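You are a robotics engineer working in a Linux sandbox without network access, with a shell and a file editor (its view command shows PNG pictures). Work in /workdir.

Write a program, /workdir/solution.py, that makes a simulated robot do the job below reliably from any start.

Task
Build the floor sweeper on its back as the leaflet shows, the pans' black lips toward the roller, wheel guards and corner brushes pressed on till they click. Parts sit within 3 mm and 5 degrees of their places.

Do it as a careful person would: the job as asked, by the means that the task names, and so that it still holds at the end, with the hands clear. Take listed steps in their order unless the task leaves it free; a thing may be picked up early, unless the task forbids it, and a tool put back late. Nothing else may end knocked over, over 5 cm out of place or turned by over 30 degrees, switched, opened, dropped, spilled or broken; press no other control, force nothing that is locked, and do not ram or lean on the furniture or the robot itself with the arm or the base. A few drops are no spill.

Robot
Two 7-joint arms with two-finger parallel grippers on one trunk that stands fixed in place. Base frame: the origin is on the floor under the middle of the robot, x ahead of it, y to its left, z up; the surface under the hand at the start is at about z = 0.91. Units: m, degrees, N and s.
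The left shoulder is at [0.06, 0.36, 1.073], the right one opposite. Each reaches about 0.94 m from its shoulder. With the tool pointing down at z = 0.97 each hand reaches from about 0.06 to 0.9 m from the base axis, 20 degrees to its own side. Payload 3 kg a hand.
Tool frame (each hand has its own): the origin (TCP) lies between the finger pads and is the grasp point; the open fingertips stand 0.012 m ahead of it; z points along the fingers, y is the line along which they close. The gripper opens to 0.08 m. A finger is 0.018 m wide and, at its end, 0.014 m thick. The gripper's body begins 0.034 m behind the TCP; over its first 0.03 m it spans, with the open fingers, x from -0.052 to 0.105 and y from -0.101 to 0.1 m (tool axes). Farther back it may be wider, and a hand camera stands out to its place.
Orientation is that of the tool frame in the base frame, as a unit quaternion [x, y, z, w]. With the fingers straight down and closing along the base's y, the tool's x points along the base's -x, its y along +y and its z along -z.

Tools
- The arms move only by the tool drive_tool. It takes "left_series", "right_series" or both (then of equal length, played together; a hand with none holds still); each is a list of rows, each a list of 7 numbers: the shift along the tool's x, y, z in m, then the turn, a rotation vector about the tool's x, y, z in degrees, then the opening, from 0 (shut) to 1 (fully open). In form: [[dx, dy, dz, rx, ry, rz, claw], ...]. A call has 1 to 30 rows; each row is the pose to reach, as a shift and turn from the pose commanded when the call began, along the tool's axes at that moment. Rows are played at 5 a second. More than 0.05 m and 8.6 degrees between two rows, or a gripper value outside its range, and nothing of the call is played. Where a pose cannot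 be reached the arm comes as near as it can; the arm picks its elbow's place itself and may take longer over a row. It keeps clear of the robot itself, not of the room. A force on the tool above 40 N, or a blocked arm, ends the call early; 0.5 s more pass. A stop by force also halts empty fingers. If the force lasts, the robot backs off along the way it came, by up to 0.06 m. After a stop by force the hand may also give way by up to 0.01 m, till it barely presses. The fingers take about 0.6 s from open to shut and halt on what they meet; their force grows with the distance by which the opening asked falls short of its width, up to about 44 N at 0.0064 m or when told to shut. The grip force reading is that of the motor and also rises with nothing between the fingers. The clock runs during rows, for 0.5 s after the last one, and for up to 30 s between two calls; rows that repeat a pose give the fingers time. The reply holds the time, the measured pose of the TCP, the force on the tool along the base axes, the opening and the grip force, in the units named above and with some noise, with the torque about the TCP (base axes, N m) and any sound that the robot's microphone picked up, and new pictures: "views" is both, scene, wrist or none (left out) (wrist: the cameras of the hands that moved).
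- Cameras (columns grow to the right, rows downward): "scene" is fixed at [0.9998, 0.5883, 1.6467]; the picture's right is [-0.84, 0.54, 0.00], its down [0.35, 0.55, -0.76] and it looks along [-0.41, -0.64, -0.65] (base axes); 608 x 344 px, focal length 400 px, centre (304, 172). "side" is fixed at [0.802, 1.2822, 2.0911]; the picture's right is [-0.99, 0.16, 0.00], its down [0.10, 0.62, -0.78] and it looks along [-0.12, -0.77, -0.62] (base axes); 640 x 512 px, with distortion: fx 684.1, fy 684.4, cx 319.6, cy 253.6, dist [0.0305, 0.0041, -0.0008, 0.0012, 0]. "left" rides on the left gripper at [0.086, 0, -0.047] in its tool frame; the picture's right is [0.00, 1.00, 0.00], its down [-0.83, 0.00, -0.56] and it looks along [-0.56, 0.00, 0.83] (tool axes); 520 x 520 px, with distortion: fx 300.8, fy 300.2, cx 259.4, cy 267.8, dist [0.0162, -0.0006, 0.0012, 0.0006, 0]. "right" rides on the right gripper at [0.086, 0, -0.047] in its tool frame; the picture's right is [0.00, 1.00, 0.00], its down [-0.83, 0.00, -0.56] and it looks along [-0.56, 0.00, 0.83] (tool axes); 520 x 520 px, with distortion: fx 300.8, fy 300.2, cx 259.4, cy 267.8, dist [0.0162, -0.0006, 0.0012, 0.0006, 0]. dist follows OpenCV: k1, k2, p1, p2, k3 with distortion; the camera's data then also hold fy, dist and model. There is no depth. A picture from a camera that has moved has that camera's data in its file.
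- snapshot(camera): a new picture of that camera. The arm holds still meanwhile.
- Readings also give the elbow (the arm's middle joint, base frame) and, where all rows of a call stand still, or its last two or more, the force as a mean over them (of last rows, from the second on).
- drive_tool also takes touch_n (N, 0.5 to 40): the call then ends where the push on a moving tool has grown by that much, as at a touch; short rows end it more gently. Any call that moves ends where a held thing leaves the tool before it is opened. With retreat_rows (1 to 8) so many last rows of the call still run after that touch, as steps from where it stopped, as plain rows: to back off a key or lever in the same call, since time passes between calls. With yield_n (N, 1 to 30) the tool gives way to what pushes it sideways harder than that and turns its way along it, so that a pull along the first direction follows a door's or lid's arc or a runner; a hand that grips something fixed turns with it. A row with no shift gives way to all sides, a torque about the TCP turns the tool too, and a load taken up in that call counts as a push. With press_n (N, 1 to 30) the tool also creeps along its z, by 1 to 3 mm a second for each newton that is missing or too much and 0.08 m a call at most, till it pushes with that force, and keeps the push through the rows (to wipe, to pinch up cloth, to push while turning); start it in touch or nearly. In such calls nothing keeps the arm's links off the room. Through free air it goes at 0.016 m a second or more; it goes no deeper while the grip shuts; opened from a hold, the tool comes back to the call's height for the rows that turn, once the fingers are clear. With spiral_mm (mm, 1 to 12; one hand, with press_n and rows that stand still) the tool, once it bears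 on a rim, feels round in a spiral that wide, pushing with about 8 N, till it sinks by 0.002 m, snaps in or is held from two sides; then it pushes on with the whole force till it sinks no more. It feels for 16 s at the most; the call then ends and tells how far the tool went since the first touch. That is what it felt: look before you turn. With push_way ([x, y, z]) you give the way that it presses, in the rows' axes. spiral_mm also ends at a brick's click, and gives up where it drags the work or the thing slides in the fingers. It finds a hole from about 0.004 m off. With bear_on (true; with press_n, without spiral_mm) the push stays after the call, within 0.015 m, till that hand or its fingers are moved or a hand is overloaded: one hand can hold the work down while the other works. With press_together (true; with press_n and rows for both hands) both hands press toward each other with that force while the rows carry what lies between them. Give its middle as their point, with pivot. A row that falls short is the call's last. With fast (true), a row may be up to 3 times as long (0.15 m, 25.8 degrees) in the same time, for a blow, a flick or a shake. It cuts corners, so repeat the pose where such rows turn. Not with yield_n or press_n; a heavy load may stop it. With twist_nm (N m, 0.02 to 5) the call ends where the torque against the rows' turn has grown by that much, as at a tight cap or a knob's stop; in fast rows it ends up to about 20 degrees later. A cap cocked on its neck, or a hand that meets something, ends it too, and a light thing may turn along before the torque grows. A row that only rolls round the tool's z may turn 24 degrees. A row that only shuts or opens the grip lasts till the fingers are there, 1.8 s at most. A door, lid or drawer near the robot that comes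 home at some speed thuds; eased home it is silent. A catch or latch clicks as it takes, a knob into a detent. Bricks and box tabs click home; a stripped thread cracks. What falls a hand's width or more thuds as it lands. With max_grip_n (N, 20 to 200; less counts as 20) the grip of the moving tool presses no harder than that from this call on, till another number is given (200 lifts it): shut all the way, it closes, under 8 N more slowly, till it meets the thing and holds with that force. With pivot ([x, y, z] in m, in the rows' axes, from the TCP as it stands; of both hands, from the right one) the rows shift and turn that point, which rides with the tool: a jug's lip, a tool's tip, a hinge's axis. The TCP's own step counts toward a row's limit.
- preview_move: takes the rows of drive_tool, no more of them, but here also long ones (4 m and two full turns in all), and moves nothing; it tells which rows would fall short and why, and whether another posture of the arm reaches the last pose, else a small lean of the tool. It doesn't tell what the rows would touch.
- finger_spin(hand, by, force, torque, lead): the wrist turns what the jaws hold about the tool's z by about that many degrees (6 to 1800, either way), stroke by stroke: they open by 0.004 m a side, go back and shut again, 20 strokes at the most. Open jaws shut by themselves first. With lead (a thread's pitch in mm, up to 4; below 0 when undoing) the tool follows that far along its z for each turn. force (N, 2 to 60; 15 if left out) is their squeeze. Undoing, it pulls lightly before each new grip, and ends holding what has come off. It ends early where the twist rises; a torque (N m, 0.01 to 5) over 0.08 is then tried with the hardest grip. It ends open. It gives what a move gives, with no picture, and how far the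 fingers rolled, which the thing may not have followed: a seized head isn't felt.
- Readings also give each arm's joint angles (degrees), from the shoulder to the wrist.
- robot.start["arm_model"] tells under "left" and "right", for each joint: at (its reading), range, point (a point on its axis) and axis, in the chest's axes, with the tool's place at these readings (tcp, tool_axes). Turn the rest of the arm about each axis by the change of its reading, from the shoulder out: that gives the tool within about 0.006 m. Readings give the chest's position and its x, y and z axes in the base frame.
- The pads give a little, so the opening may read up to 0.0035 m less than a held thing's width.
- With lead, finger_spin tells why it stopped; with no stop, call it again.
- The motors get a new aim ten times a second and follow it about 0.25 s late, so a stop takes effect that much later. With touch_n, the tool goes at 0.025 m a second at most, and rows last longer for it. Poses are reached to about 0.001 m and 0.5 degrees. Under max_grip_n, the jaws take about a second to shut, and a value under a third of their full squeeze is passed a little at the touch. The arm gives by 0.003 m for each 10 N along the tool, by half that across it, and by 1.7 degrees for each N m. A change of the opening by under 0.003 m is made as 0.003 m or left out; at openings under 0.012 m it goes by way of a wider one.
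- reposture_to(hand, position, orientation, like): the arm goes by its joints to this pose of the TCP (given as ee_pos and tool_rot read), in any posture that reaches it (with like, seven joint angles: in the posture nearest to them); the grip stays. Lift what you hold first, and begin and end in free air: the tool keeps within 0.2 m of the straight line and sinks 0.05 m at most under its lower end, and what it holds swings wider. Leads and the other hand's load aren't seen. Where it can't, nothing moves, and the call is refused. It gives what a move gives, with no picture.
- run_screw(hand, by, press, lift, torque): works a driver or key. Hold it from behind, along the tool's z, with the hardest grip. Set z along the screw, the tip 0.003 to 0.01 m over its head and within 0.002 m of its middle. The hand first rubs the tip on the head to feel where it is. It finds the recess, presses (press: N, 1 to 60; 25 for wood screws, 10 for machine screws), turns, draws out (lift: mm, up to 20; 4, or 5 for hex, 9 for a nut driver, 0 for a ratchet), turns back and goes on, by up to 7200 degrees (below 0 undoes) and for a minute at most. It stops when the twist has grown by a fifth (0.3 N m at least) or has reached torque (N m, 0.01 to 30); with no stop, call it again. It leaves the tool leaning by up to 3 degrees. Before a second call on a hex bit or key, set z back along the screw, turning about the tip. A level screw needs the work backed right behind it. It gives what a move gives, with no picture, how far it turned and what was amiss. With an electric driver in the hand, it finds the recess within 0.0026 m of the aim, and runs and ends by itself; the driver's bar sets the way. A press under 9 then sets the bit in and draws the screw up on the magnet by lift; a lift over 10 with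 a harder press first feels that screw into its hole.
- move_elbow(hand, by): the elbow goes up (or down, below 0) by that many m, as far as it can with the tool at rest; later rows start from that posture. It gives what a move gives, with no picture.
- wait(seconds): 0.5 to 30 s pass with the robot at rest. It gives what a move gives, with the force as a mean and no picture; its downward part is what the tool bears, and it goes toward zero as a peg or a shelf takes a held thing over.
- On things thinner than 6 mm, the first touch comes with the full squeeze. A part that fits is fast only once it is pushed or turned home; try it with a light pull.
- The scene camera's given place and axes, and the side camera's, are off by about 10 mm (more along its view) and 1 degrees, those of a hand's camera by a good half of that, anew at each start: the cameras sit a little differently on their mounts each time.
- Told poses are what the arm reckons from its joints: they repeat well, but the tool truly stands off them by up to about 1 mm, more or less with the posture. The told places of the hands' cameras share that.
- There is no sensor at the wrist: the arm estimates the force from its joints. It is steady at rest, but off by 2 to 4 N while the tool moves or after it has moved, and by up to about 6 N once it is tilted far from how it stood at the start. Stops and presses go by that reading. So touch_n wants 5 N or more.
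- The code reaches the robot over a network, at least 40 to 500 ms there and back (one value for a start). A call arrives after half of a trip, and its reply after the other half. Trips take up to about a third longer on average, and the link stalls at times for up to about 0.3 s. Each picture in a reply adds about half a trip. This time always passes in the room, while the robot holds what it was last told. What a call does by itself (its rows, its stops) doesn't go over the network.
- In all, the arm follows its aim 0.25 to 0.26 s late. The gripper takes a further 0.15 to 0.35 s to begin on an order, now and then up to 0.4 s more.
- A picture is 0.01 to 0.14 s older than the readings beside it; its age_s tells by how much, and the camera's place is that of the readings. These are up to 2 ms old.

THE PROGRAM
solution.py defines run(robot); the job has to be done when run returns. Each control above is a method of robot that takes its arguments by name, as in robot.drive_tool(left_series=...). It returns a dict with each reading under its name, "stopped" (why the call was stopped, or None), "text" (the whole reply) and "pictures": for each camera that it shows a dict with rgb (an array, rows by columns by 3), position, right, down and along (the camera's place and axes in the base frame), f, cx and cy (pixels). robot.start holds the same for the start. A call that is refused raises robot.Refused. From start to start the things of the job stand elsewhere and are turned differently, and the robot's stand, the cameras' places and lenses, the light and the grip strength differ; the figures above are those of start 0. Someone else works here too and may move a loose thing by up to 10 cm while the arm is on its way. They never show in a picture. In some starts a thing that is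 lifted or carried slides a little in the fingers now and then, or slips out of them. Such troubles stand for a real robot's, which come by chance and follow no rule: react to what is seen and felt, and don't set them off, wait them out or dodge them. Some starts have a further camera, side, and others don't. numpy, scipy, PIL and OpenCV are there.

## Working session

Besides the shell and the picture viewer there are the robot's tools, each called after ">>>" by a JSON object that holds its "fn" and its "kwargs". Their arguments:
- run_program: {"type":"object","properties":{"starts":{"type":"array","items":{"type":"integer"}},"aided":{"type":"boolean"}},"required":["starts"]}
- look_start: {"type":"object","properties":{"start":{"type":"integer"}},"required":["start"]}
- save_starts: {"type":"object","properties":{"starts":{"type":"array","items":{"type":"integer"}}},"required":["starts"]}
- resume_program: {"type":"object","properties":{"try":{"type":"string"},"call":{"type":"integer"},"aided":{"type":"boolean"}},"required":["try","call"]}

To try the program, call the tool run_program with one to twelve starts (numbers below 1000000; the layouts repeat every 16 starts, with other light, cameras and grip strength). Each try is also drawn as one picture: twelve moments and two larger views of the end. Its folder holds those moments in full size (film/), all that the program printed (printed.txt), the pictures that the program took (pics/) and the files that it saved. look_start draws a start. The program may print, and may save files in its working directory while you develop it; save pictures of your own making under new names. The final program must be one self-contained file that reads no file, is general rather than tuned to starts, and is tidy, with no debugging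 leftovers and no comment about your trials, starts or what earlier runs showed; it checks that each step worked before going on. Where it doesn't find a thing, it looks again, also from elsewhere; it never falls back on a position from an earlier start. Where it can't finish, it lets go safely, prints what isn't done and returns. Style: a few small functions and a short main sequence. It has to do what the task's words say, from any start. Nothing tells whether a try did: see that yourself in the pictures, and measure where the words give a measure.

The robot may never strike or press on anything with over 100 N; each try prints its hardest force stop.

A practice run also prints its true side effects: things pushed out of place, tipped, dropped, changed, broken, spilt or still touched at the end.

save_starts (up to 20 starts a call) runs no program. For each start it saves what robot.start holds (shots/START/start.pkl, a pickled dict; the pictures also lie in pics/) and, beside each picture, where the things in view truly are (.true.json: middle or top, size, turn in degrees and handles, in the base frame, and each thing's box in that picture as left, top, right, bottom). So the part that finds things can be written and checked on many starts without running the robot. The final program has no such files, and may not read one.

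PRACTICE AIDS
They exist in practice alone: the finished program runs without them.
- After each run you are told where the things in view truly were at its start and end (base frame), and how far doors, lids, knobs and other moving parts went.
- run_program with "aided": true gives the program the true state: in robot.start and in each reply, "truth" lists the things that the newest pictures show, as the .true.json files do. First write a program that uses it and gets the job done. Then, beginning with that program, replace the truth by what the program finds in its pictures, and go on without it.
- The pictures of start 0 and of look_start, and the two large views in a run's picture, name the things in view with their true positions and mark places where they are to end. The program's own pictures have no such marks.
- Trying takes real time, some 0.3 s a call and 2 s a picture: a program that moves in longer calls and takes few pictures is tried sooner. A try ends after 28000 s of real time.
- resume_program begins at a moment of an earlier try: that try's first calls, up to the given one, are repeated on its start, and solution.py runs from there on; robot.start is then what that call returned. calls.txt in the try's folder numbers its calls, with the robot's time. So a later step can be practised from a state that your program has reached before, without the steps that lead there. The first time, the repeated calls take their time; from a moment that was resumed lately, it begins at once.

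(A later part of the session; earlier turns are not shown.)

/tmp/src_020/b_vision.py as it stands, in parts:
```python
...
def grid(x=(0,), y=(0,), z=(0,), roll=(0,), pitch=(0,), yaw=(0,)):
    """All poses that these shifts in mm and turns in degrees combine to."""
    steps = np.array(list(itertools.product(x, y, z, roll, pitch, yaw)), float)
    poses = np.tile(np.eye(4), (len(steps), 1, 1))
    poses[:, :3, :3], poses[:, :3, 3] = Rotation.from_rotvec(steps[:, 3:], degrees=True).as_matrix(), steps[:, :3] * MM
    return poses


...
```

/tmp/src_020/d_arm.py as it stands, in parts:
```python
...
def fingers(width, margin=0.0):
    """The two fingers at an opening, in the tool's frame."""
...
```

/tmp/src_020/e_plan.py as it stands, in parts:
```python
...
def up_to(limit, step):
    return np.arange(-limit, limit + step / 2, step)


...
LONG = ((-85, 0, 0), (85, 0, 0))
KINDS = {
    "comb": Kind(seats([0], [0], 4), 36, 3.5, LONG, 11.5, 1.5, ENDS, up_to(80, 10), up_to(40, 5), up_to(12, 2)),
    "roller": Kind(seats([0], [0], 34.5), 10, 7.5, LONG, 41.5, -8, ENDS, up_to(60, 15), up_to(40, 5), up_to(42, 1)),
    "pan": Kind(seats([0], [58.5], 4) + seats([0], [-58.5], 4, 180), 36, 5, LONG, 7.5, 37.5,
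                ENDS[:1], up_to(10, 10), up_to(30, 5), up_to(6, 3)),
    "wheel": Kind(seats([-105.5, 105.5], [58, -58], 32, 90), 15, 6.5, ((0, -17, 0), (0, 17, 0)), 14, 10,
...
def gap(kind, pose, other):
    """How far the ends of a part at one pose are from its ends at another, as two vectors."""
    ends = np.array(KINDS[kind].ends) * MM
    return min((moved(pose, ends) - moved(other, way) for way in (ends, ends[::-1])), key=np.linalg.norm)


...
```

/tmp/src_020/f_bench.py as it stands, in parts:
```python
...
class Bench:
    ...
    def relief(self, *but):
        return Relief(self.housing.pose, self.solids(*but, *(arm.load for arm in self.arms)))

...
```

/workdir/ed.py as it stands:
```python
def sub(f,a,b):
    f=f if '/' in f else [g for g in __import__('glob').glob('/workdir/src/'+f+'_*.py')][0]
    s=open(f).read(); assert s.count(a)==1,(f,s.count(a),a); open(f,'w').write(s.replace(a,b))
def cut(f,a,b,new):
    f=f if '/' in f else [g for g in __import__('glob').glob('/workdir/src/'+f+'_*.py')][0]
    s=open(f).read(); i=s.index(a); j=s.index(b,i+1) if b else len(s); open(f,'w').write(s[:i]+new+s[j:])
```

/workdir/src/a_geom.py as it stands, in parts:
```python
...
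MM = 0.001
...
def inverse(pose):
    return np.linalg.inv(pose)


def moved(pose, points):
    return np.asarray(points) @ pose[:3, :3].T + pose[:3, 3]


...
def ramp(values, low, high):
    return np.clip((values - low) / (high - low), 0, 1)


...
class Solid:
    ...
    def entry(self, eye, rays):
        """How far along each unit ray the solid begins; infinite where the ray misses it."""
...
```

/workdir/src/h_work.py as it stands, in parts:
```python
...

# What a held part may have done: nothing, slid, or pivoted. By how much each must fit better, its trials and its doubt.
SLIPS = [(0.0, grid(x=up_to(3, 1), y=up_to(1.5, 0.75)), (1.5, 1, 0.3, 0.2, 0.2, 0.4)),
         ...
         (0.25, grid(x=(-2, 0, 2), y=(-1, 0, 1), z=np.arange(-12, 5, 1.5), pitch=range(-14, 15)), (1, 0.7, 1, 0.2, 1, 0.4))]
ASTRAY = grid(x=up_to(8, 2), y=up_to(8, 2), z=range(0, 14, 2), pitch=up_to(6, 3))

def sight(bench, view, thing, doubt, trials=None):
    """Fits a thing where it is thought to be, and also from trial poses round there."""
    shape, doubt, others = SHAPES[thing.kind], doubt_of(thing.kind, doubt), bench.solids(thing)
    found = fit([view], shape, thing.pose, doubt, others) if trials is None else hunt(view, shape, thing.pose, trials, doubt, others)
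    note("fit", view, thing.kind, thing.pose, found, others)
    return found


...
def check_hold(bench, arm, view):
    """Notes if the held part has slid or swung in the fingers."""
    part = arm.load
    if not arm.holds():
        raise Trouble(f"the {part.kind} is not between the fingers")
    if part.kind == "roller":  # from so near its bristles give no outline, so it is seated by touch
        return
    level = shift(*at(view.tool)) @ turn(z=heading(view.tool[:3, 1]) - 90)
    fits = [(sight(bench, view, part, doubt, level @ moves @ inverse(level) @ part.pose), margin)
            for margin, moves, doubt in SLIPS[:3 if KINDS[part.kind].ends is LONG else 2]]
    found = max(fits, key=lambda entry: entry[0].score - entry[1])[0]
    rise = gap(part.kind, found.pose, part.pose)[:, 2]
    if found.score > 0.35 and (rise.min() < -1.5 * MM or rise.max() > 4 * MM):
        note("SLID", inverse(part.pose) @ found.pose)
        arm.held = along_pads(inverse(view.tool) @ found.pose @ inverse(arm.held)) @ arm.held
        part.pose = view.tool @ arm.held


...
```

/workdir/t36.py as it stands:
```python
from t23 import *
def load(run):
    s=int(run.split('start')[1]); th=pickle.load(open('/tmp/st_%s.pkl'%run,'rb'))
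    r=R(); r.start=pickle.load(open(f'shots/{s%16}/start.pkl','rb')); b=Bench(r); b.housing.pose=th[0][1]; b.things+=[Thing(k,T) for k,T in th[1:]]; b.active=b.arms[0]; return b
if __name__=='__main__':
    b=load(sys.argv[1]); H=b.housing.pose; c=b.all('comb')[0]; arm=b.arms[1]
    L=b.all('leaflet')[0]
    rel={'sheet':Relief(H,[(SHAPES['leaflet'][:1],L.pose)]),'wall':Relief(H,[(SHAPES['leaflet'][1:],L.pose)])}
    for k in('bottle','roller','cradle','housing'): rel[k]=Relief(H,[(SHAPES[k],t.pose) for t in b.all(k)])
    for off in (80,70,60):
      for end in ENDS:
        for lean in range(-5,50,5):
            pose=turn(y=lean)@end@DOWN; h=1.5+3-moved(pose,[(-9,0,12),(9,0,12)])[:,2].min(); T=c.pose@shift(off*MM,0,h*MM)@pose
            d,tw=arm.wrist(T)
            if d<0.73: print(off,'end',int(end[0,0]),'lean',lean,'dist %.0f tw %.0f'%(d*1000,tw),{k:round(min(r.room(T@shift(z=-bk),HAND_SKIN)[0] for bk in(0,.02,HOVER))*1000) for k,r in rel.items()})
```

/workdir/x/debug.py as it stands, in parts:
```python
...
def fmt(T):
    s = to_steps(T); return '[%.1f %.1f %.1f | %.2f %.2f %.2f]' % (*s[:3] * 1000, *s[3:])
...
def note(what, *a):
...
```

```bash
cd /workdir && for r in 018_start41:24 018_start33:30 020_start67:64 020_start67:102 020_start75:85 020_start67:91 020_start77:110; do d=${r%:*}; k=${r#*:}; echo "== $r"; grep -B7 -A7 " k$k hold" runs/$d/log.txt | cut -c1-150; done
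```

```text
== 018_start41:24
   pan 0.71/0.89(-232,-93) 0.68/0.84(-251,-7) 0.25/0.31(-260,-59) 0.23/0.28(-229,-143) 0.23/0.35(-267,-60) 0.23/0.35(-281,-11) 0.22/0.34(-265,-95)
   comb 0.61/0.92(-267,58) 0.16/0.38(-201,60) 0.16/0.30(-246,59) 0.11/0.18(-287,58) 0.07/0.14(-325,57)
   brush 0.32/0.73(45,179) 0.28/0.61(188,130) 0.27/0.65(253,152) 0.25/0.56(299,307)
plan comb left 12.0515 [0.0 0.2 0.0 | -0.00 -3.14 179.97] [-50.0 0.0 18.0 | -180.00 0.00 0.00] [0.0 0.0 4.0 | 0.00 0.00 180.00] 0
   k23 locate comb 0.85 [1.0 -0.5 0.1 | 0.00 0.00 0.07] T[-2  1 -1]
reached [0.6 0.2 -0.2 | 0.04 -0.01 -0.00] False
gripped comb 0.0107 39.3 [0.7 0.0 0.5 | 0.04 -0.01 -0.00]
   k24 hold comb 0.16 [-0.0 -0.1 0.1 | 0.00 0.00 -0.23] T[5 0 1]
   k25 hold comb 0.67 [-0.1 0.1 -1.3 | 0.01 0.05 -0.38] T[5 0 2]
   k26 hold comb 0.89 [0.6 -0.4 2.0 | 0.01 -1.89 -0.25] T[ 4  0 -2]
SLID [0.6 -0.4 2.0 | 0.01 -1.89 -0.25]
   k27 hold comb 0.81 [0.1 -0.3 0.0 | 0.00 -0.03 -0.38] T[ 4 -1 -2]
   k28 hold comb 0.58 [0.1 1.9 -18.2 | -0.00 -0.01 -0.52] T[ 4 -3 16]
   k29 hold comb 0.89 [0.1 -0.4 0.4 | 0.00 -0.34 -0.26] T[ 4  0 -2]
   k30 foll housing 0.68 [1.0 0.9 0.1 | 0.01 -0.11 -0.16] T[-1  0 -1]
== 018_start33:30
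plan comb left 5.6218 [0.0 0.0 0.0 | 0.00 0.00 180.00] [0.0 0.0 15.4 | -178.46 0.00 -23.49] [0.0 0.0 4.0 | 0.00 0.00 180.00] 0
   k26 locate comb 0.85 [0.0 -1.1 0.0 | 0.00 -0.03 -0.03] T[-1  0 -1]
reached [-0.0 0.2 -0.1 | -0.30 -0.13 0.01] False
gripped comb 0.011 31.3 [0.3 0.2 0.1 | 0.16 -0.26 0.07]
   k27 hold comb 0.83 [0.3 -0.4 0.1 | 0.00 -0.02 0.03] T[ 2 -1  0]
   k28 hold comb 0.68 [0.6 0.2 8.2 | -0.00 -0.01 -0.02] T[ 2 -1 -8]
   k29 hold comb 0.96 [0.8 -0.4 0.5 | 0.00 -0.40 -0.02] T[ 2 -1  0]
   k30 hold comb 0.18 [0.0 -0.3 0.1 | 0.00 -0.03 -0.06] T[ 3 -1  0]
   k31 hold comb 0.68 [0.5 -0.9 10.2 | -0.00 -0.01 0.00] T[  2   0 -11]
   k32 hold comb 0.96 [1.3 -0.4 3.3 | -0.00 -0.84 0.02] T[ 1 -1 -4]
SLID [1.3 -0.4 3.3 | -0.00 -0.84 0.02]
   k33 foll housing 0.79 [2.6 -0.2 0.0 | -0.03 0.04 -0.36] T[-2  1 -1]
down [0.6 -0.7 3.7 | -0.18 -0.39 -0.13] [0.9, 0.2, 1.1] [-0.01, 0.16, 0.02]
      SPIRAL ['the left tool went since the first touch: [0.0016, 0.001, -0.0002]']
spiral [2.0 -1.1 3.0 | -0.21 0.09 0.70] 0.011
== 020_start67:64
   k61 judge roller 0.66 [0.2 1.2 1.7 | -0.00 0.14 0.42] T[-1 -1 -1]
   k62 judge roller 0.74 [-0.6 0.9 2.5 | -0.00 -1.05 0.20] T[ 0 -1 -2]
seat roller 0.66 True
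plan pan left 0.8459 7.5 [0.0 0.0 0.0 | 0.00 0.00 0.00] [0.0 0.0 49.5 | 0.00 180.00 0.00] [0.0 58.5 4.0 | 0.00 0.00 0.00] 0
   k63 locate pan 0.90 [-0.5 0.7 -0.1 | -0.06 0.12 -0.03] T[ 1 -1  0]
reached [0.2 -0.5 0.3 | 0.01 0.14 -0.04] False
gripped pan 0.0072 37.0 [0.4 -0.5 0.3 | 0.17 0.09 -0.04]
   k64 hold pan 0.07 [-0.0 0.5 0.0 | -0.01 0.01 0.22] T[ 3 -1  0]
   k65 hold pan 0.24 [-0.0 1.3 1.8 | -0.01 0.03 0.28] T[ 3 -2 -2]
   k66 hold pan 0.41 [5.1 0.4 -0.7 | -0.02 -5.81 0.17] T[ 0 -1  1]
SLID [5.1 0.4 -0.7 | -0.02 -5.81 0.17]
   k67 hold pan 0.33 [0.4 -0.0 -0.0 | 0.01 0.01 0.20] T[ 0  0 -1]
   k68 hold pan 0.44 [0.5 -0.1 0.8 | 0.01 0.06 0.19] T[ 0  0 -2]
   k69 hold pan 0.44 [1.0 -0.0 1.5 | 0.01 -0.84 0.20] T[ 0  0 -3]
   k70 foll housing 0.84 [0.4 0.7 0.2 | 0.09 -0.05 -0.02] T[ 0 -1 -1]
== 020_start67:102
   k99 judge pan 0.83 [0.6 0.3 0.8 | 0.09 -0.07 0.20] T[-1  1 -1]
   k100 judge pan 0.83 [0.6 0.5 1.1 | 0.41 -0.16 0.15] T[-1  1 -1]
seat pan 0.83 True
plan pan left 0.7779 7.5 [0.0 0.0 0.0 | 0.00 0.00 0.00] [0.0 0.0 49.5 | 0.00 180.00 0.00] [0.0 58.5 4.0 | 0.00 0.00 0.00] 0
   k101 locate pan 0.92 [-2.1 0.8 -0.1 | -0.06 0.05 -0.33] T[ 0 -1  0]
reached [-0.2 0.0 0.5 | -0.02 -0.02 0.04] False
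gripped pan 0.0072 36.8 [-0.2 0.0 0.2 | -0.12 -0.06 0.04]
   k102 hold pan 0.07 [-0.0 0.4 0.1 | -0.02 0.05 -0.05] T[ 2 -1  1]
   k103 hold pan 0.22 [-0.0 1.1 1.7 | -0.00 -0.01 -0.01] T[ 3 -1 -1]
   k104 hold pan 0.54 [5.3 0.3 2.1 | -0.00 -5.50 -0.02] T[-1  0 -1]
SLID [5.3 0.3 2.1 | -0.00 -5.50 -0.02]
   k105 hold pan 0.35 [-0.0 0.3 0.0 | -0.00 0.00 0.13] T[ 0 -1 -1]
   k106 hold pan 0.46 [0.2 -0.2 1.4 | 0.00 0.02 0.12] T[ 0  0 -2]
   k107 hold pan 0.50 [0.9 -0.0 4.5 | 0.00 -0.54 0.12] T[ 0  0 -5]
   k108 foll housing 0.81 [0.4 0.3 0.5 | 0.05 -0.07 -0.00] T[ 0 -1 -1]
== 020_start75:85
review brush 0.6346 [0.4 -0.3 -0.0 | 0.00 0.01 0.00]
fallen pan [75, 76, 77, 78] round (-216, 42, -1) 0.88(-247, 57, 22) r0 0.88(-247, 57, 22) r0 0.69(-247, 57, 23) r0 0.49(-241, 56, 23) r0 T [((-285, -6
views 5 [('leaflet', '[68.3 226.7 0.4 | 0.05 -0.16 -5.98]'), ('bottle', '[-241.3 323.9 -0.4 | 0.04 -0.16 0.02]'), ('rack', '[331.8 -20.4 1.1 | -0.19 -
plan pan left 2.3569 7.5 [0.0 0.0 0.0 | 0.00 0.00 0.00] [0.0 0.0 49.5 | 0.00 180.00 0.00] [0.0 58.5 4.0 | 0.00 0.00 0.00] 0
   k84 locate pan 0.93 [-0.1 0.1 0.1 | -0.02 0.01 0.02] T[ 0 -2  1]
reached [0.4 -0.1 -0.1 | 0.02 -0.10 -0.15] False
gripped pan 0.0073 32.8 [-0.7 0.2 -0.3 | 0.09 0.05 -0.15]
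   k85 hold pan 0.12 [0.2 -0.2 0.2 | 0.00 0.06 0.07] T[ 2 -2  1]
   k86 hold pan 0.22 [-0.0 -1.6 3.6 | 0.02 -0.02 0.04] T[ 2  0 -3]
   k87 hold pan 0.48 [4.4 0.1 0.9 | -0.00 -4.51 0.03] T[-1 -2  0]
SLID [4.4 0.1 0.9 | -0.00 -4.51 0.03]
   k88 hold pan 0.44 [-0.0 0.4 0.0 | -0.02 0.00 0.07] T[-1 -2  0]
   k89 hold pan 0.56 [0.4 -0.5 3.4 | -0.03 0.06 0.08] T[-1 -1 -3]
   k90 hold pan 0.66 [-0.6 -0.3 1.3 | 0.03 1.61 0.03] T[-1 -1 -1]
SLID [0.4 -0.5 3.4 | -0.03 0.06 0.08]
== 020_start67:91
review brush 0.7182 [-0.9 1.0 0.0 | 0.00 -0.01 -6.00]
fallen pan [81, 82, 83, 84] round (-227, -64, 0) 0.87(-227, -64, 23) r0 0.84(-227, -64, 23) r0 0.84(-227, -64, 23) r0 0.71(-227, -64, 23) r0 T [((-227
views 5 [('leaflet', '[75.4 290.9 -0.0 | -0.03 -0.04 3.34]'), ('bottle', '[-255.7 336.3 -0.3 | -0.03 -0.04 1.34]'), ('rack', '[359.1 77.8 0.4 | 0.07 -
plan pan left 1.1805 7.5 [0.0 0.0 0.0 | 0.00 0.00 0.00] [0.0 0.0 49.5 | -180.00 0.00 0.00] [0.0 -58.5 4.0 | 0.00 0.00 180.00] 0
   k90 locate pan 0.89 [-0.2 0.1 0.1 | 0.02 -0.23 -0.05] T[ 0 -1  0]
reached [-0.3 -0.0 0.2 | 0.06 0.12 -0.04] False
gripped pan 0.0072 37.3 [-0.3 -0.1 -0.2 | 0.16 0.17 -0.04]
   k91 hold pan 0.22 [-0.1 2.1 -0.3 | -0.05 0.06 0.33] T[ 0 -5 -7]
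   k92 hold pan 0.68 [-0.7 -1.8 -6.7 | 0.02 -0.02 0.26] T[ 1 -1 -1]
   k93 hold pan 0.63 [-1.3 -0.8 -4.7 | -0.01 0.89 -0.03] T[ 1 -2 -3]
SLID [-0.7 -1.8 -6.7 | 0.02 -0.02 0.26]
   k94 hold pan 0.53 [-0.0 -1.9 -0.2 | 0.06 0.02 -0.04] T[ 0  2 -1]
   k95 hold pan 0.66 [0.0 -1.7 -1.1 | 0.02 0.02 0.04] T[0 1 0]
   k96 hold pan 0.72 [-0.2 -1.7 -1.2 | 0.01 0.61 0.27] T[0 1 0]
   k97 foll housing 0.88 [-0.0 -0.5 0.0 | -0.02 -0.04 0.12] T[0 0 0]
== 020_start77:110
plan pan left 1.002 7.5 [0.0 0.0 0.0 | 0.00 0.00 0.00] [0.0 0.0 49.5 | -180.00 0.00 0.00] [0.0 -58.5 4.0 | 0.00 0.00 180.00] 0
   k106 locate pan 0.92 [-0.2 0.0 0.0 | -0.01 0.36 0.13] T[0 1 0]
reached [0.5 -0.1 1.1 | -0.31 0.16 0.20] False
gripped pan 0.0072 34.0 [0.5 -0.2 1.0 | -0.31 0.16 0.20]
   k107 hold pan 0.91 [0.3 -0.9 -0.2 | 0.05 -0.11 0.26] T[1 1 1]
   k108 hold pan 0.91 [0.3 -1.0 -0.4 | 0.01 -0.12 0.26] T[1 1 1]
   k109 hold pan 0.91 [0.3 -0.9 -0.3 | 0.04 -0.16 0.26] T[1 1 1]
   k110 hold pan 0.44 [1.0 -1.1 -0.1 | 0.04 0.15 -0.42] T[-1  0 -3]
   k111 hold pan 0.73 [0.3 -1.0 -3.7 | 0.00 -0.21 0.08] T[0 0 1]
   k112 hold pan 0.80 [0.3 -1.1 -4.0 | 0.01 -0.55 0.12] T[0 0 1]
SLID [0.3 -1.0 -3.7 | 0.00 -0.21 0.08]
   k113 foll housing 0.82 [0.0 0.0 0.1 | 0.06 0.18 -0.06] T[ 1  1 -1]
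down [0.4 0.8 -0.2 | -0.11 0.07 -0.05] [0.8, 0.3, 0.7] [-0.15, -0.1, 0.03]
   k114 foll housing 0.84 [-0.0 -0.8 0.2 | -0.13 -0.06 -0.08] T[ 0  1 -1]
   k115 judge pan 0.92 [1.2 0.7 0.4 | -0.03 -0.13 -0.07] T[-1 -1 -1]
```

```bash
cd /workdir && export OMP_NUM_THREADS=1 && python3 - <<'E'
from ed import *
cut('h','# What a held part may','ASTRAY = ','''# Trials and doubts for a held part that has stayed, slid or pivoted in the fingers.
SLIPS = [(grid(x=up_to(3, 1), y=up_to(1.5, 0.75)), (1.5, 1, 0.3, 0.2, 0.2, 0.4)),
         (grid(y=(-1, 0, 1), z=range(-18, 11)), (1, 0.7, 1, 0.2, 0.5, 0.4)),
         (grid(x=(-2, 0, 2), y=(-1, 0, 1), z=np.arange(-12, 5, 1.5), pitch=range(-14, 15)), (1, 0.7, 1, 0.2, 1, 0.4))]
''')
cut('h','    fits = [(sight(bench, view, part, doubt, level','        note("SLID"','''    fits = [sight(bench, view, part, doubt, level @ moves @ inverse(level) @ part.pose)
            for moves, doubt in SLIPS[:3 if KINDS[part.kind].ends is LONG else 2]]
    rises = np.array([gap(part.kind, found.pose, part.pose)[:, 2] for found in fits]) / MM
    surprises = 0.06 * ramp(abs(rises.mean(1)), 1, 2) + 0.2 * ramp(np.ptp(rises, axis=1), 3, 12)
    found, rise, _ = max(zip(fits, rises, surprises), key=lambda entry: entry[0].score - entry[2])
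    if found.score > 0.35 and (rise.min() < -1.5 or rise.max() > 4):
''')
E
(python3 t38.py 020 comb pan wheel guard > /tmp/o1 &  python3 t38.py 01[89] comb pan wheel > /tmp/o2; wait); cat /tmp/o1 /tmp/o2 | cut -c1-170
```

```text
020_start64 32 comb 0.94/0.93/0.93 NEW - OLD [-0.6 0.1 2.2 | 0.00 -0.02 0.09] T ([0, 1, -1], 0) 0.8s
020_start64 35 comb 0.81/0.92/0.91 NEW [0.2 0.0 -0.9 | -0.00 0.40 0.00] OLD - T ([-1, 0, -3], 0) 0.8s
020_start64 60 pan 0.32/0.84/0.61 NEW - OLD [0.0 -1.6 1.6 | 0.01 -0.01 0.31] T ([-1, -1, 2], 4) 0.9s
020_start67 27 comb 0.88/0.87/0.88 NEW - OLD [-0.0 -0.7 1.7 | -0.01 0.03 0.14] T ([-2, 0, 0], 0) 0.7s
020_start67 42 comb 0.85/0.88/0.93 NEW - OLD - T ([1, 1, -4], 15) 0.5s
020_start67 45 comb 0.63/0.76/0.73 NEW [0.5 0.0 -1.8 | -0.00 0.14 -0.00] OLD - T ([0, 0, -3], 1) 0.6s
020_start67 64 pan 0.85/0.23/0.85 NEW - OLD [5.1 0.4 -0.7 | -0.02 -5.81 0.17] T ([3, 0, 0], 0) 1.2s
020_start67 67 pan 0.37/0.45/0.83 NEW [-2.9 0.0 -2.2 | 0.00 5.91 0.00] OLD - T ([0, 0, -1], 6) 1.3s
020_start67 71 pan 0.25/0.31/0.59 NEW [-6.2 0.0 -0.7 | 0.00 9.57 0.00] OLD - T ([-2, 0, -1], 10) 1.1s
020_start67 75 pan 0.26/0.34/0.55 NEW [-8.8 0.0 -0.7 | 0.00 12.39 -0.00] OLD - T ([-2, 0, 0], 13) 1.1s
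020_start67 91 pan 0.67/0.67/0.63 NEW - OLD [-0.7 -1.8 -6.7 | 0.02 -0.02 0.26] T ([0, -3, -7], 4) 0.9s
020_start67 94 pan 0.57/0.72/0.72 NEW [-0.2 -0.0 -1.1 | 0.00 0.63 -0.00] OLD - T ([0, 0, -1], 1) 1.1s
020_start67 102 pan 0.89/0.22/0.91 NEW - OLD [5.3 0.3 2.1 | -0.00 -5.50 -0.02] T ([2, 0, 1], 0) 1.1s
020_start67 105 pan 0.44/0.46/0.85 NEW [-3.1 0.0 -1.7 | -0.00 5.78 0.00] OLD - T ([0, 0, -1], 6) 1.1s
020_start67 109 pan 0.31/0.36/0.83 NEW [-5.5 0.0 -1.4 | -0.00 8.90 0.00] OLD - T ([-2, 0, -1], 8) 1.1s
020_start67 113 pan 0.25/0.38/0.51 NEW [-0.0 0.0 9.0 | -0.00 0.09 0.00] OLD [0.0 1.1 9.0 | 0.01 0.00 0.09] T ([-2, 0, -2], 10) 1.1s
020_start67 132 pan 0.54/0.73/0.72 NEW [-0.4 0.0 -2.1 | 0.00 0.18 0.00] OLD [-0.3 -1.2 -2.1 | 0.01 0.06 0.09] T ([0, -2, -2], 0) 1.1s
020_start67 178 wheel 0.71/0.78 NEW [-0.1 0.0 -1.9 | 0.00 -0.00 -0.00] OLD - T ([1, -1, -2], 9) 0.4s
020_start71 26 comb 0.16/0.64/0.72 NEW - OLD [-0.1 -0.6 2.7 | -0.00 0.01 -0.18] T ([-2, 0, -2], 4) 0.5s
020_start71 41 comb 0.73/0.70/0.85 NEW [-0.4 -0.0 -1.6 | -0.00 1.41 -0.00] OLD - T ([0, 0, 0], 1) 0.6s
020_start71 96 pan 0.69/0.58/0.75 NEW [2.7 0.0 0.9 | 0.00 -1.71 -0.00] OLD - T ([1, 1, 1], 0) 1.6s
020_start74 62 pan 0.65/0.89/0.90 NEW [-0.4 -0.0 -2.1 | 0.00 -0.46 0.00] OLD [-0.6 0.7 -2.6 | 0.02 -0.07 0.05] T ([-1, 2, -2], 0) 1.4s
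020_start74 72 wheel 0.62/0.80 NEW [0.4 -0.0 -3.1 | 0.00 -0.00 -0.00] OLD [0.2 0.9 -2.9 | 0.01 -0.00 -0.01] T ([2, 1, -3], 11) 0.5s
020_start74 83 wheel 0.43/0.67 NEW [0.6 -0.0 -6.2 | -0.00 0.00 -0.00] OLD [0.3 -1.0 -6.5 | 0.00 0.00 0.04] T ([-1, -1, -7], 11) 0.4s
020_start74 126 wheel 0.50/0.74 NEW [-0.4 0.0 -4.2 | -0.00 -0.00 -0.00] OLD [-0.2 1.0 -4.3 | -0.00 -0.00 0.05] T ([1, 1, -5], 7) 0.4s
020_start75 85 pan 0.93/0.27/0.93 NEW - OLD [4.4 0.1 0.9 | -0.00 -4.51 0.03] T ([2, -2, 1], 0) 1.6s
020_start75 88 pan 0.45/0.60/0.92 NEW [-2.5 -0.0 -0.4 | 0.00 4.85 0.00] OLD [0.4 -0.5 3.4 | -0.03 0.06 0.08] T ([-1, -2, 0], 5) 1.2s
020_start76 118 wheel 0.61/0.82 NEW [0.0 0.0 -3.2 | 0.00 -0.00 0.00] OLD [-0.0 0.5 -3.3 | -0.01 -0.00 0.07] T ([-1, -1, -3], 11) 0.6s
020_start77 45 comb 0.39/0.48/0.48 NEW [0.0 -0.0 5.5 | -0.00 0.06 -0.00] OLD - T ([-1, 1, -1], 27) 1.1s
020_start77 110 pan 0.64/0.73/0.80 NEW [0.3 0.0 -4.0 | -0.00 -0.56 0.00] OLD [0.3 -1.0 -3.7 | 0.00 -0.21 0.08] T ([0, -2, -3], 0) 1.4s
020_start77 142 wheel 0.31/0.87 NEW [-4.0 -0.0 -12.7 | 0.00 0.00 -0.00] OLD [-3.7 0.9 -13.0 | 0.00 -0.00 -0.09] T ([-4, 1, -11], 5) 0.5s
207
018_start33 30 comb 0.96/0.96/0.96 NEW - OLD [1.3 -0.4 3.3 | -0.00 -0.84 0.02] T ([3, -1, 0], 0) 0.7s
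018_start34 29 comb 0.95/0.95/0.95 NEW - OLD [-0.1 -0.3 -1.7 | 0.00 -0.01 -0.37] T ([-1, 0, 1], 3) 1.0s
018_start36 62 wheel 0.56/0.65 NEW [-0.1 -0.0 -2.9 | 0.00 -0.00 -0.00] OLD [-0.5 0.8 -2.2 | -0.00 0.00 -0.07] T ([0, 0, -2], 11) 0.4s
018_start36 70 wheel 0.25/0.60 NEW [-0.8 -0.0 -6.7 | 0.00 0.00 -0.00] OLD [0.1 1.5 -9.0 | 0.00 -0.00 -0.02] T ([-1, 1, -9], 11) 0.4s
018_start36 78 wheel 0.41/0.60 NEW [-0.5 -0.0 -6.0 | 0.00 -0.00 0.00] OLD [-0.3 1.1 -6.1 | -0.00 -0.00 0.04] T ([-1, 0, -7], 12) 0.5s
018_start37 34 comb 0.77/0.97/0.97 NEW - OLD [0.1 0.7 1.7 | -0.00 0.02 -0.10] T ([1, 0, 1], 10) 0.5s
018_start37 42 comb 0.66/0.93/0.92 NEW - OLD [0.2 -0.1 1.6 | -0.01 0.06 -0.11] T ([1, -1, 1], 0) 0.6s
018_start37 94 wheel 0.55/0.78 NEW [0.1 0.0 -4.2 | -0.00 -0.00 -0.00] OLD [0.1 0.5 -4.2 | -0.00 -0.00 0.03] T ([2, 0, -5], 12) 0.3s
018_start38 50 pan 0.78/0.81/0.79 NEW [0.9 0.0 -0.9 | 0.00 0.53 0.00] OLD - T ([1, -1, 0], 0) 0.9s
018_start40 25 comb 0.83/0.82/0.91 NEW - OLD [-1.1 -0.3 4.3 | -0.00 4.50 0.64] T ([-2, 1, 0], 0) 0.7s
018_start40 28 comb 0.88/0.94/0.90 NEW [-0.9 0.0 5.7 | 0.00 0.07 0.00] OLD - T ([-1, 0, -5], 7) 0.7s
018_start40 82 wheel 0.64/0.88 NEW [-0.4 -0.0 -2.5 | 0.00 0.00 -0.00] OLD [-0.2 -0.3 -2.4 | 0.00 0.00 -0.04] T ([0, 1, -3], 12) 0.5s
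018_start41 24 comb 0.89/0.89/0.93 NEW - OLD [0.6 -0.4 2.0 | 0.01 -1.89 -0.25] T ([5, 0, 1], 0) 0.7s
018_start42 29 comb 0.95/0.93/0.95 NEW - OLD [0.8 -0.8 3.1 | 0.01 -2.30 -0.30] T ([2, -1, 0], 3) 0.7s
018_start46 33 comb 0.96/0.83/0.83 NEW - OLD [0.0 0.0 2.2 | 0.00 1.05 0.17] T ([0, -1, 0], 179) 0.7s
018_start46 36 comb 0.96/0.96/0.96 NEW - OLD - T ([0, -1, -2], 174) 0.8s
018_start46 86 wheel 0.52/0.77 NEW [-0.2 0.0 -4.5 | 0.00 0.00 0.00] OLD [0.3 -0.1 -3.8 | -0.00 0.00 -0.04] T ([1, 0, -5], 12) 0.6s
018_start46 94 wheel 0.39/0.76 NEW [-0.1 0.0 -5.0 | 0.00 0.00 0.00] OLD [-0.1 0.1 -5.0 | -0.00 -0.00 0.04] T ([-1, 0, -5], 12) 0.4s
018_start46 110 wheel 0.54/0.78 NEW [-0.2 0.0 -2.7 | 0.00 -0.00 -0.00] OLD [-0.1 0.3 -2.8 | -0.00 -0.00 0.03] T ([-1, 0, -3], 4) 0.6s
018_start47 34 comb 0.48/0.48/0.50 NEW - OLD [0.0 0.6 2.3 | -0.01 0.08 -0.05] T ([-2, 1, -1], 0) 0.6s
018_start47 37 comb 0.35/0.45/0.46 NEW - OLD - T ([-2, 1, -2], 0) 0.6s
018_start47 79 wheel 0.24/0.76 NEW [-0.3 0.0 -5.7 | -0.00 0.00 -0.00] OLD [-0.2 0.0 -5.8 | -0.02 0.00 -0.01] T ([1, 1, -6], 12) 0.5s
019_start52 179 wheel 0.31/0.43 NEW - OLD - T ([0, 0, -2], 11) 0.5s
019_start52 184 wheel 0.33/0.33 NEW - OLD - T ([2, 1, -5], 8) 0.6s
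019_start52 187 wheel 0.28/0.38 NEW [0.0 0.0 -3.3 | -0.00 0.00 -0.00] OLD [-0.0 -0.5 -3.3 | 0.00 0.00 0.00] T ([2, 0, -6], 7) 0.6s
019_start52 209 wheel 0.46/0.72 NEW [0.2 0.0 -5.3 | 0.00 0.00 -0.00] OLD [0.0 0.0 -5.2 | -0.00 0.00 0.01] T ([3, -1, -7], 11) 0.6s
019_start52 219 wheel 0.41/0.39 NEW - OLD - T ([-1, 1, 0], 41) 0.5s
019_start52 227 wheel 0.35/0.48 NEW [0.2 -0.0 -4.0 | 0.00 0.00 0.00] OLD [0.1 -0.3 -3.9 | -0.01 0.00 -0.05] T ([0, 0, -4], 43) 0.5s
019_start55 91 wheel 0.25/0.81 NEW [0.7 0.0 -5.4 | -0.00 -0.00 0.00] OLD [0.3 0.8 -5.5 | 0.01 0.00 0.01] T ([0, 0, -5], 10) 0.5s
019_start56 110 pan 0.34/0.36/0.47 NEW [-3.0 0.0 -12.7 | 0.00 0.95 0.00] OLD [-2.8 -1.8 -0.2 | 0.02 3.72 -0.02] T ([-2, -2, 1], 4) 1.7s
019_start56 135 pan 0.33/0.27/0.63 NEW [-3.4 -0.0 -0.1 | -0.00 4.30 0.00] OLD [-3.4 -1.8 -0.1 | 0.02 4.30 0.01] T ([-3, -2, 1], 4) 1.2s
019_start56 148 pan 0.54/0.59/0.61 NEW - OLD - T ([1, 1, -2], 1) 1.7s
019_start56 156 pan 0.64/0.60/0.92 NEW [-1.0 0.0 -3.7 | -0.00 -0.26 -0.00] OLD [-1.0 0.4 -3.6 | 0.01 -0.23 -0.03] T ([-2, 0, -3], 0) 1.3s
019_start57 86 pan 0.32/0.36/0.47 NEW [-2.0 0.0 -0.5 | -0.00 2.43 -0.00] OLD - T ([0, 2, 0], 2) 2.1s
019_start57 90 pan 0.27/0.45/0.43 NEW - OLD - T ([0, 2, 0], 1) 1.8s
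019_start59 133 pan 0.60/0.77/0.78 NEW [-0.4 0.0 -0.1 | -0.00 1.12 -0.00] OLD - T ([-1, 1, 1], 1) 1.6s
019_start59 137 pan 0.36/0.42/0.58 NEW [-5.3 0.0 0.6 | 0.00 3.43 0.00] OLD [-2.6 0.4 0.3 | -0.01 3.94 0.31] T ([-1, 1, 1], 3) 1.8s
019_start60 30 comb 0.62/0.50/0.79 NEW - OLD [-1.1 -0.7 3.3 | 0.00 1.57 0.10] T ([-2, 0, 0], 1) 1.1s
019_start61 107 pan 0.83/0.84/0.85 NEW [1.1 -0.0 -1.4 | 0.00 0.29 0.00] OLD - T ([2, 1, -1], 0) 1.4s
019_start61 110 pan 0.67/0.77/0.77 NEW [0.9 0.0 -3.1 | -0.00 -0.73 0.00] OLD [0.6 0.8 -3.7 | 0.01 -0.11 0.15] T ([2, 2, -3], 1) 1.6s
019_start61 114 pan 0.10/0.07/0.12 NEW - OLD - T ([-4, 2, 1], 17) 1.9s
019_start61 118 pan 0.16/0.06/0.17 NEW - OLD - T ([-4, 2, 2], 17) 1.8s
019_start61 139 pan 0.25/0.23/0.36 NEW - OLD - T ([0, 2, 0], 7) 1.9s
019_start61 143 pan 0.26/0.13/0.48 NEW [-11.3 0.0 0.5 | -0.00 11.19 -0.00] OLD - T ([-2, 1, 0], 11) 1.8s
019_start61 153 pan 0.75/0.88/0.91 NEW [0.9 0.0 -1.2 | 0.00 0.56 -0.00] OLD - T ([3, -1, -1], 0) 1.4s
019_start61 179 wheel 0.35/0.66 NEW [-0.1 0.0 -8.8 | 0.00 -0.00 0.00] OLD [-0.1 -1.4 -8.7 | -0.00 -0.00 0.03] T ([-1, 0, -10], 11) 0.5s
329
```

```bash
cd /workdir && export OMP_NUM_THREADS=1 && python3 - <<'E'
from ed import *
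sub('h','z=range(-18, 11)','z=range(-18, 4)')
sub('h','if found.score > 0.35 and (rise.min() < -1.5 or rise.max() > 4):','if found.score > 0.4 and rise.min() < -1.5:')
E
python3 t38.py 020 brush | cut -c1-170; python3 lg.py 020_start69/ 0 45 | cut -c1-220
```

```text
020_start66 319 brush 0.51/0.56 NEW - OLD [-0.1 -0.9 -2.5 | -0.00 -0.00 -0.00] T ([1, 0, 0], 1) 0.3s
020_start66 321 brush 0.67/0.70 NEW - OLD - T ([2, -1, 3], 1) 0.4s
020_start66 326 brush 0.68/0.68 NEW - OLD - T ([2, -2, 3], 0) 0.4s
020_start67 254 brush 0.38/0.39 NEW - OLD - T ([2, 0, -3], 77) 0.5s
020_start67 282 brush 0.40/0.55 NEW [-0.2 -0.1 2.4 | -0.07 0.08 -0.00] OLD [0.1 -0.6 2.4 | -0.01 0.02 0.00] T ([1, -1, 0], 177) 0.4s
020_start69 398 brush 0.38/0.46 NEW [-0.6 0.0 -2.2 | 0.00 -0.01 0.00] OLD [-0.3 -1.2 -1.9 | 0.01 -0.01 0.00] T ([2, -1, 0], 0) 0.4s
020_start69 406 brush 0.57/0.61 NEW [0.8 0.0 -1.5 | 0.00 0.03 0.00] OLD - T ([0, 0, 0], 0) 0.4s
020_start71 337 brush 0.82/0.72 NEW - OLD [-0.1 1.9 -1.1 | 0.04 -0.01 0.00] T ([-1, 0, 0], 77) 0.4s
020_start74 217 brush 0.09/0.31 NEW - OLD - T ([10, -1, -1], 180) 0.3s
020_start74 219 brush 0.12/0.36 NEW - OLD - T ([10, 0, 0], 180) 0.3s
020_start74 222 brush 0.02/0.14 NEW - OLD - T ([10, 0, -1], 172) 0.3s
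020_start74 225 brush 0.09/0.13 NEW - OLD - T ([9, 0, -1], 173) 0.3s
020_start74 240 brush 0.03/0.47 NEW [0.1 -0.3 3.5 | 0.01 0.01 0.00] OLD [1.0 0.4 3.5 | -0.01 -0.00 -0.00] T ([-2, 7, 4], 180) 0.2s
020_start74 254 brush 0.81/0.51 NEW - OLD - T ([-2, -2, 2], 179) 0.3s
020_start74 268 brush 0.22/0.48 NEW [0.4 -0.3 7.8 | 0.03 0.03 0.00] OLD [0.4 0.8 9.0 | 0.00 0.00 -0.00] T ([3, -1, 3], 178) 0.3s
020_start74 283 brush 0.48/0.55 NEW [0.0 0.9 10.8 | -0.01 0.00 0.00] OLD [-0.8 0.9 10.8 | -0.01 0.00 -0.00] T ([-1, 3, 3], 179) 0.5s
020_start74 297 brush 0.33/0.72 NEW [0.0 0.4 7.3 | -0.00 -0.00 -0.00] OLD [-0.6 -0.9 11.7 | 0.00 -0.02 0.00] T ([0, -1, 9], 180) 0.4s
020_start76 381 brush 0.61/0.70 NEW [0.9 0.0 -1.7 | 0.00 0.06 -0.00] OLD - T ([0, 0, 0], 1) 0.4s
020_start76 387 brush 0.58/0.64 NEW [0.9 -0.0 -1.8 | 0.00 0.05 -0.00] OLD - T ([-1, 0, 0], 0) 0.4s
020_start77 246 brush 0.58/0.54 NEW - OLD - T ([1, -1, 3], 179) 0.3s
020_start77 260 brush 0.54/0.60 NEW - OLD [-1.3 1.2 -3.1 | -0.00 -0.02 -0.00] T ([-3, -1, -1], 174) 0.3s
98
== 020_start69
cal right [-0.4 2.3 -9.2 | 0.08 -0.53 0.22] [581.6 -2.2 910.0 | 0 0 -139.61] [0.18 0.23 0.2  0.35 0.21 0.19] [0.95, 0.9, 0.93, 0.93, 0.94, 0.93]
cal left [6.0 -5.1 -11.4 | 0.09 0.40 -0.17] [581.0 -2.5 910.0 | 0 0 -139.63] [0.11 0.09 0.11 0.21 0.25 0.14 0.11] [0.94, 0.89, 0.92, 0.91, 0.93, 0.96, 0.95]
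TROUBLE no hand gets at the comb [-9.7 -106.0 170.3 | 136.31 -96.54 24.06] 0.08
  k26 find .94/.94 [0 0.1 0.2 | 0.02 0.03 0.03] T[ 0 0 -1]
review cradle 0.8449 [-0.9 -0.3 0.1 | 0 -0.10 0.02]
review roller 0.7687 [0.1 0.1 -0.2 | 0 0.15 0.06]
review brush 0.7893 [-2.1 0.8 0 | -0.01 0.01 -3.00]
review brush 0.8938 [-0.4 0.6 0 | 0.01 -0.01 6.00]
review brush 0.9419 [-1.1 1.2 0 | -0.01 -0.01 4.50]
fallen comb [28, 29, 30, 31] round (-253, 206, 0) 0.88(-253, 204, 3) r-164 0.88(-252, 203, 4) r85 0.88(-253, 205, 4) r0 0.88(-253, 205, 4) r0 T [((-253, 204, 4), 0)]
plan comb right 21.6628 11.5 [1.4 15.0 0.1 | 11.97 -1.05 -9.96] [80.0 0 19.9 | 178.46 0 -23.49] [105.5 30.0 40.0 | 0 0 0] -10
  k36 locate .84 [-1.4 0.3 0 | 0 -0.01 0.02] T[ 1 -1 -1]
reached [-0.3 -0.6 0 | -0.05 0.02 0.36] False
plan comb right 16.2043 11.5 [0 1.0 0.1 | 0 -15.69 179.32] [-80.0 0 19.9 | 0 165.00 0] [105.5 30.0 40.0 | 0 0 180.00] 0
  k37 locate .97 [-1.0 4.1 0.1 | 0.01 -0.04 -1.12] T[ 1 0 -1]
TROUBLE no hand gets at the comb [-161.9 213.4 72.8 | -168.99 -8.07 22.17] 0.018
  k38 find .95/.95 [-0.7 -0.2 -0.2 | 0.03 -0.04 0] T[ 1 0 -1]
review cradle 0.8695 [0.3 0.1 0.1 | 0 -0.11 -0.02]
review roller 0.7852 [0.2 0.3 0 | 0 0.09 -0.14]
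review brush 0.8475 [1.1 -1.0 0 | -0.02 -0.03 0]
fallen comb [40, 41, 42, 43] round (-257, 223, 0) 0.91(-256, 223, 4) r174 0.91(-256, 223, 4) r174 0.91(-256, 223, 4) r174 0.91(-256, 223, 4) r174 T [((-256, 223, 4), 0)]
TROUBLE no hand gets at the comb [-277.9 109.3 169.6 | -95.89 121.21 25.54] 0.08
  k49 find .95/.95 [0.9 0.3 0.1 | 0 0 -0.01] T[ 0 0 -1]
review cradle 0.7832 [0.1 -0.1 0 | -0.01 -0.05 -0.01]
review roller 0.7854 [0.1 -0.1 -0.1 | 0 0.10 0.13]
review brush 0.8409 [-0.2 0.2 0 | -0.01 0 0]
review brush 0.8981 [0 0.1 0 | 0 0 0]
review brush 0.9508 [-0.9 1.3 0 | -0.01 -0.01 0]
fallen comb [51, 52, 53, 54] round (-257, 224, 0) 0.91(-257, 222, 4) r176 0.90(-257, 222, 4) r176 0.90(-257, 222, 4) r177 0.89(-257, 224, 4) r0 T [((-257, 223, 4), 0)]
TROUBLE no hand gets at the comb [-188.2 112.7 170.0 | -141.05 78.40 37.47] 0.018
  k60 find .94/.94 [-0.6 -0.2 0 | 0.04 0.01 0.03] T[ 1 0 -1]
review cradle 0.7361 [-0.3 -0.8 -0.3 | 0.01 0.17 0.28]
review roller 0.7522 [-0.2 -1.2 -0.2 | 0 0.02 0.12]
review brush 0.9036 [0.5 -0.7 0 | 0 -0.01 0]
fallen comb [62, 63, 64, 65] round (-256, 224, 0) 0.89(-257, 224, 3) r0 0.88(-257, 224, 3) r0 0.88(-257, 224, 3) r0 0.86(-257, 224, 3) r0 T [((-256, 223, 4), 0)]
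TROUBLE no hand gets at the comb [-277.7 110.8 170.4 | -95.77 121.31 25.25] 0.08
  k71 find .94/.94 [0 -0.1 -0.8 | -0.09 0.01 0.02] T[1 0 0]
review cradle 0.7804 [-0.2 0.1 -0.1 | -0.02 0.02 -0.04]
review roller 0.7614 [-0.4 0.4 -0.3 | 0 0.11 0.09]
review brush 0.7758 [0.9 -1.9 0 | 0 0.01 -4.50]
review brush 0.8924 [0.6 -1.5 0 | -0.01 -0.01 1.50]
review brush 0.9076 [0.5 -0.2 0 | 0 -0.02 0]
fallen comb [73, 74, 75, 76] round (-257, 224, 1) 0.85(-257, 224, 4) r0 0.85(-257, 224, 4) r0 0.85(-257, 224, 4) r0 0.85(-257, 224, 4) r0 T [((-256, 223, 5), 0)]
TROUBLE no hand gets at the comb [-187.8 113.6 170.5 | -140.67 78.48 37.91] 0.018
  k82 find .92/.92 [-0.2 -0.2 0.5 | 0.02 -0.02 -0.04] T[1 1 0]
```

```bash
cd /workdir && export OMP_NUM_THREADS=1 && python3 - <<'E'
from t36 import *
for run in ('020_start69','018_start37'):
    b=load(run); H=b.housing.pose
    print(run,[(a.side,(moved(inverse(H),a.shoulder)*1000).round()) for a in b.arms])
    for t in b.things: print('  ',t.kind,fmt(inverse(H)@t.pose))
b=load('020_start69'); rel=b.relief()
im=np.clip(rel.swollen[0]*2500,0,255).astype(np.uint8); im=cv2.cvtColor(im,cv2.COLOR_GRAY2BGR)
im[(rel.swollen[0]>0)&(rel.swollen[0]<.02)]=(0,120,120)
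for a in b.arms:
    p=moved(rel.to_grid,a.shoulder)*1000; cv2.circle(im,(int(p[0]),int(p[1])),8,(0,0,255),-1); cv2.circle(im,(int(p[0]),int(p[1])),790,(0,0,255),1)
im=im[::-1][150:1100,150:1300]
s=cv2.imread('shots/5/pics/000_scene.png')
cv2.imwrite('v/a.png',np.vstack([cv2.resize(im,(800,660)),cv2.resize(s,(800,452))]))
E
```

```text
020_start69 [('left', array([ 162., -613.,  163.])), ('right', array([628., -65., 163.]))]
   housing [0.0 0.0 0.0 | 0.00 0.00 -0.00]
   leaflet [104.0 242.5 0.0 | 0.00 0.00 4.02]
   bottle [-290.7 290.1 0.0 | 0.00 0.00 0.02]
   rack [350.9 66.9 -0.0 | 0.04 -0.05 -81.87]
   wheel [335.7 179.0 32.0 | 0.05 -0.05 -81.57]
   wheel [345.7 103.9 31.9 | 0.02 -0.03 -82.06]
   wheel [356.4 28.5 31.9 | 0.03 -0.03 -81.85]
   wheel [366.7 -46.5 32.0 | 0.06 -0.06 -81.85]
   cradle [-258.0 121.0 0.2 | -0.02 0.20 4.76]
   roller [-258.2 120.2 30.9 | -0.03 0.44 5.28]
   guard [272.4 -29.5 0.0 | 0.04 0.05 0.05]
   guard [186.3 -15.2 0.1 | 0.12 -0.00 10.74]
   pan [-236.6 -112.8 -0.2 | 0.02 -0.03 5.31]
   pan [-259.9 38.6 -0.2 | 0.10 -0.13 8.52]
   comb [-253.2 205.6 0.0 | -0.01 0.00 14.28]
   brush [175.3 181.0 -0.0 | 0.01 0.00 -87.00]
   brush [173.6 120.5 0.0 | -0.01 0.00 -90.00]
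   brush [250.4 117.8 0.0 | 0.01 0.00 -90.00]
   brush [31.1 182.8 0.0 | -0.02 -0.01 -90.00]
018_start37 [('left', array([ 162., -613.,  163.])), ('right', array([628., -65., 163.]))]
   housing [0.0 0.0 0.0 | 0.00 0.00 -0.00]
   leaflet [105.3 248.3 0.0 | 0.00 0.00 3.88]
   bottle [-284.4 286.8 0.0 | 0.00 0.00 -0.12]
   rack [351.1 67.4 -0.1 | -0.07 0.10 -81.76]
   wheel [335.0 179.7 32.0 | -0.12 0.14 -82.05]
   wheel [345.8 104.4 31.9 | -0.06 0.09 -81.91]
   wheel [356.0 29.3 31.8 | -0.11 0.13 -81.58]
   wheel [366.8 -46.3 32.0 | -0.05 0.08 -81.65]
   cradle [-258.3 122.6 0.2 | -0.01 0.18 4.57]
   roller [-255.3 122.0 31.1 | -0.01 0.27 4.99]
   guard [272.7 -28.8 -0.3 | -0.13 0.06 0.08]
   guard [186.8 -14.6 -0.1 | -0.10 -0.02 10.77]
   pan [-237.0 -111.7 -0.3 | -0.01 -0.02 5.21]
   pan [-259.9 39.7 -0.3 | 0.04 -0.06 8.44]
   comb [-253.1 207.0 0.1 | -0.01 0.02 14.16]
   brush [176.2 181.8 -0.0 | -0.00 0.02 -90.00]
   brush [177.3 120.9 -0.0 | 0.00 -0.00 -87.00]
   brush [250.6 119.2 0.0 | 0.02 0.01 -96.00]
   brush [36.8 186.3 0.0 | -0.00 0.00 -88.50]
```

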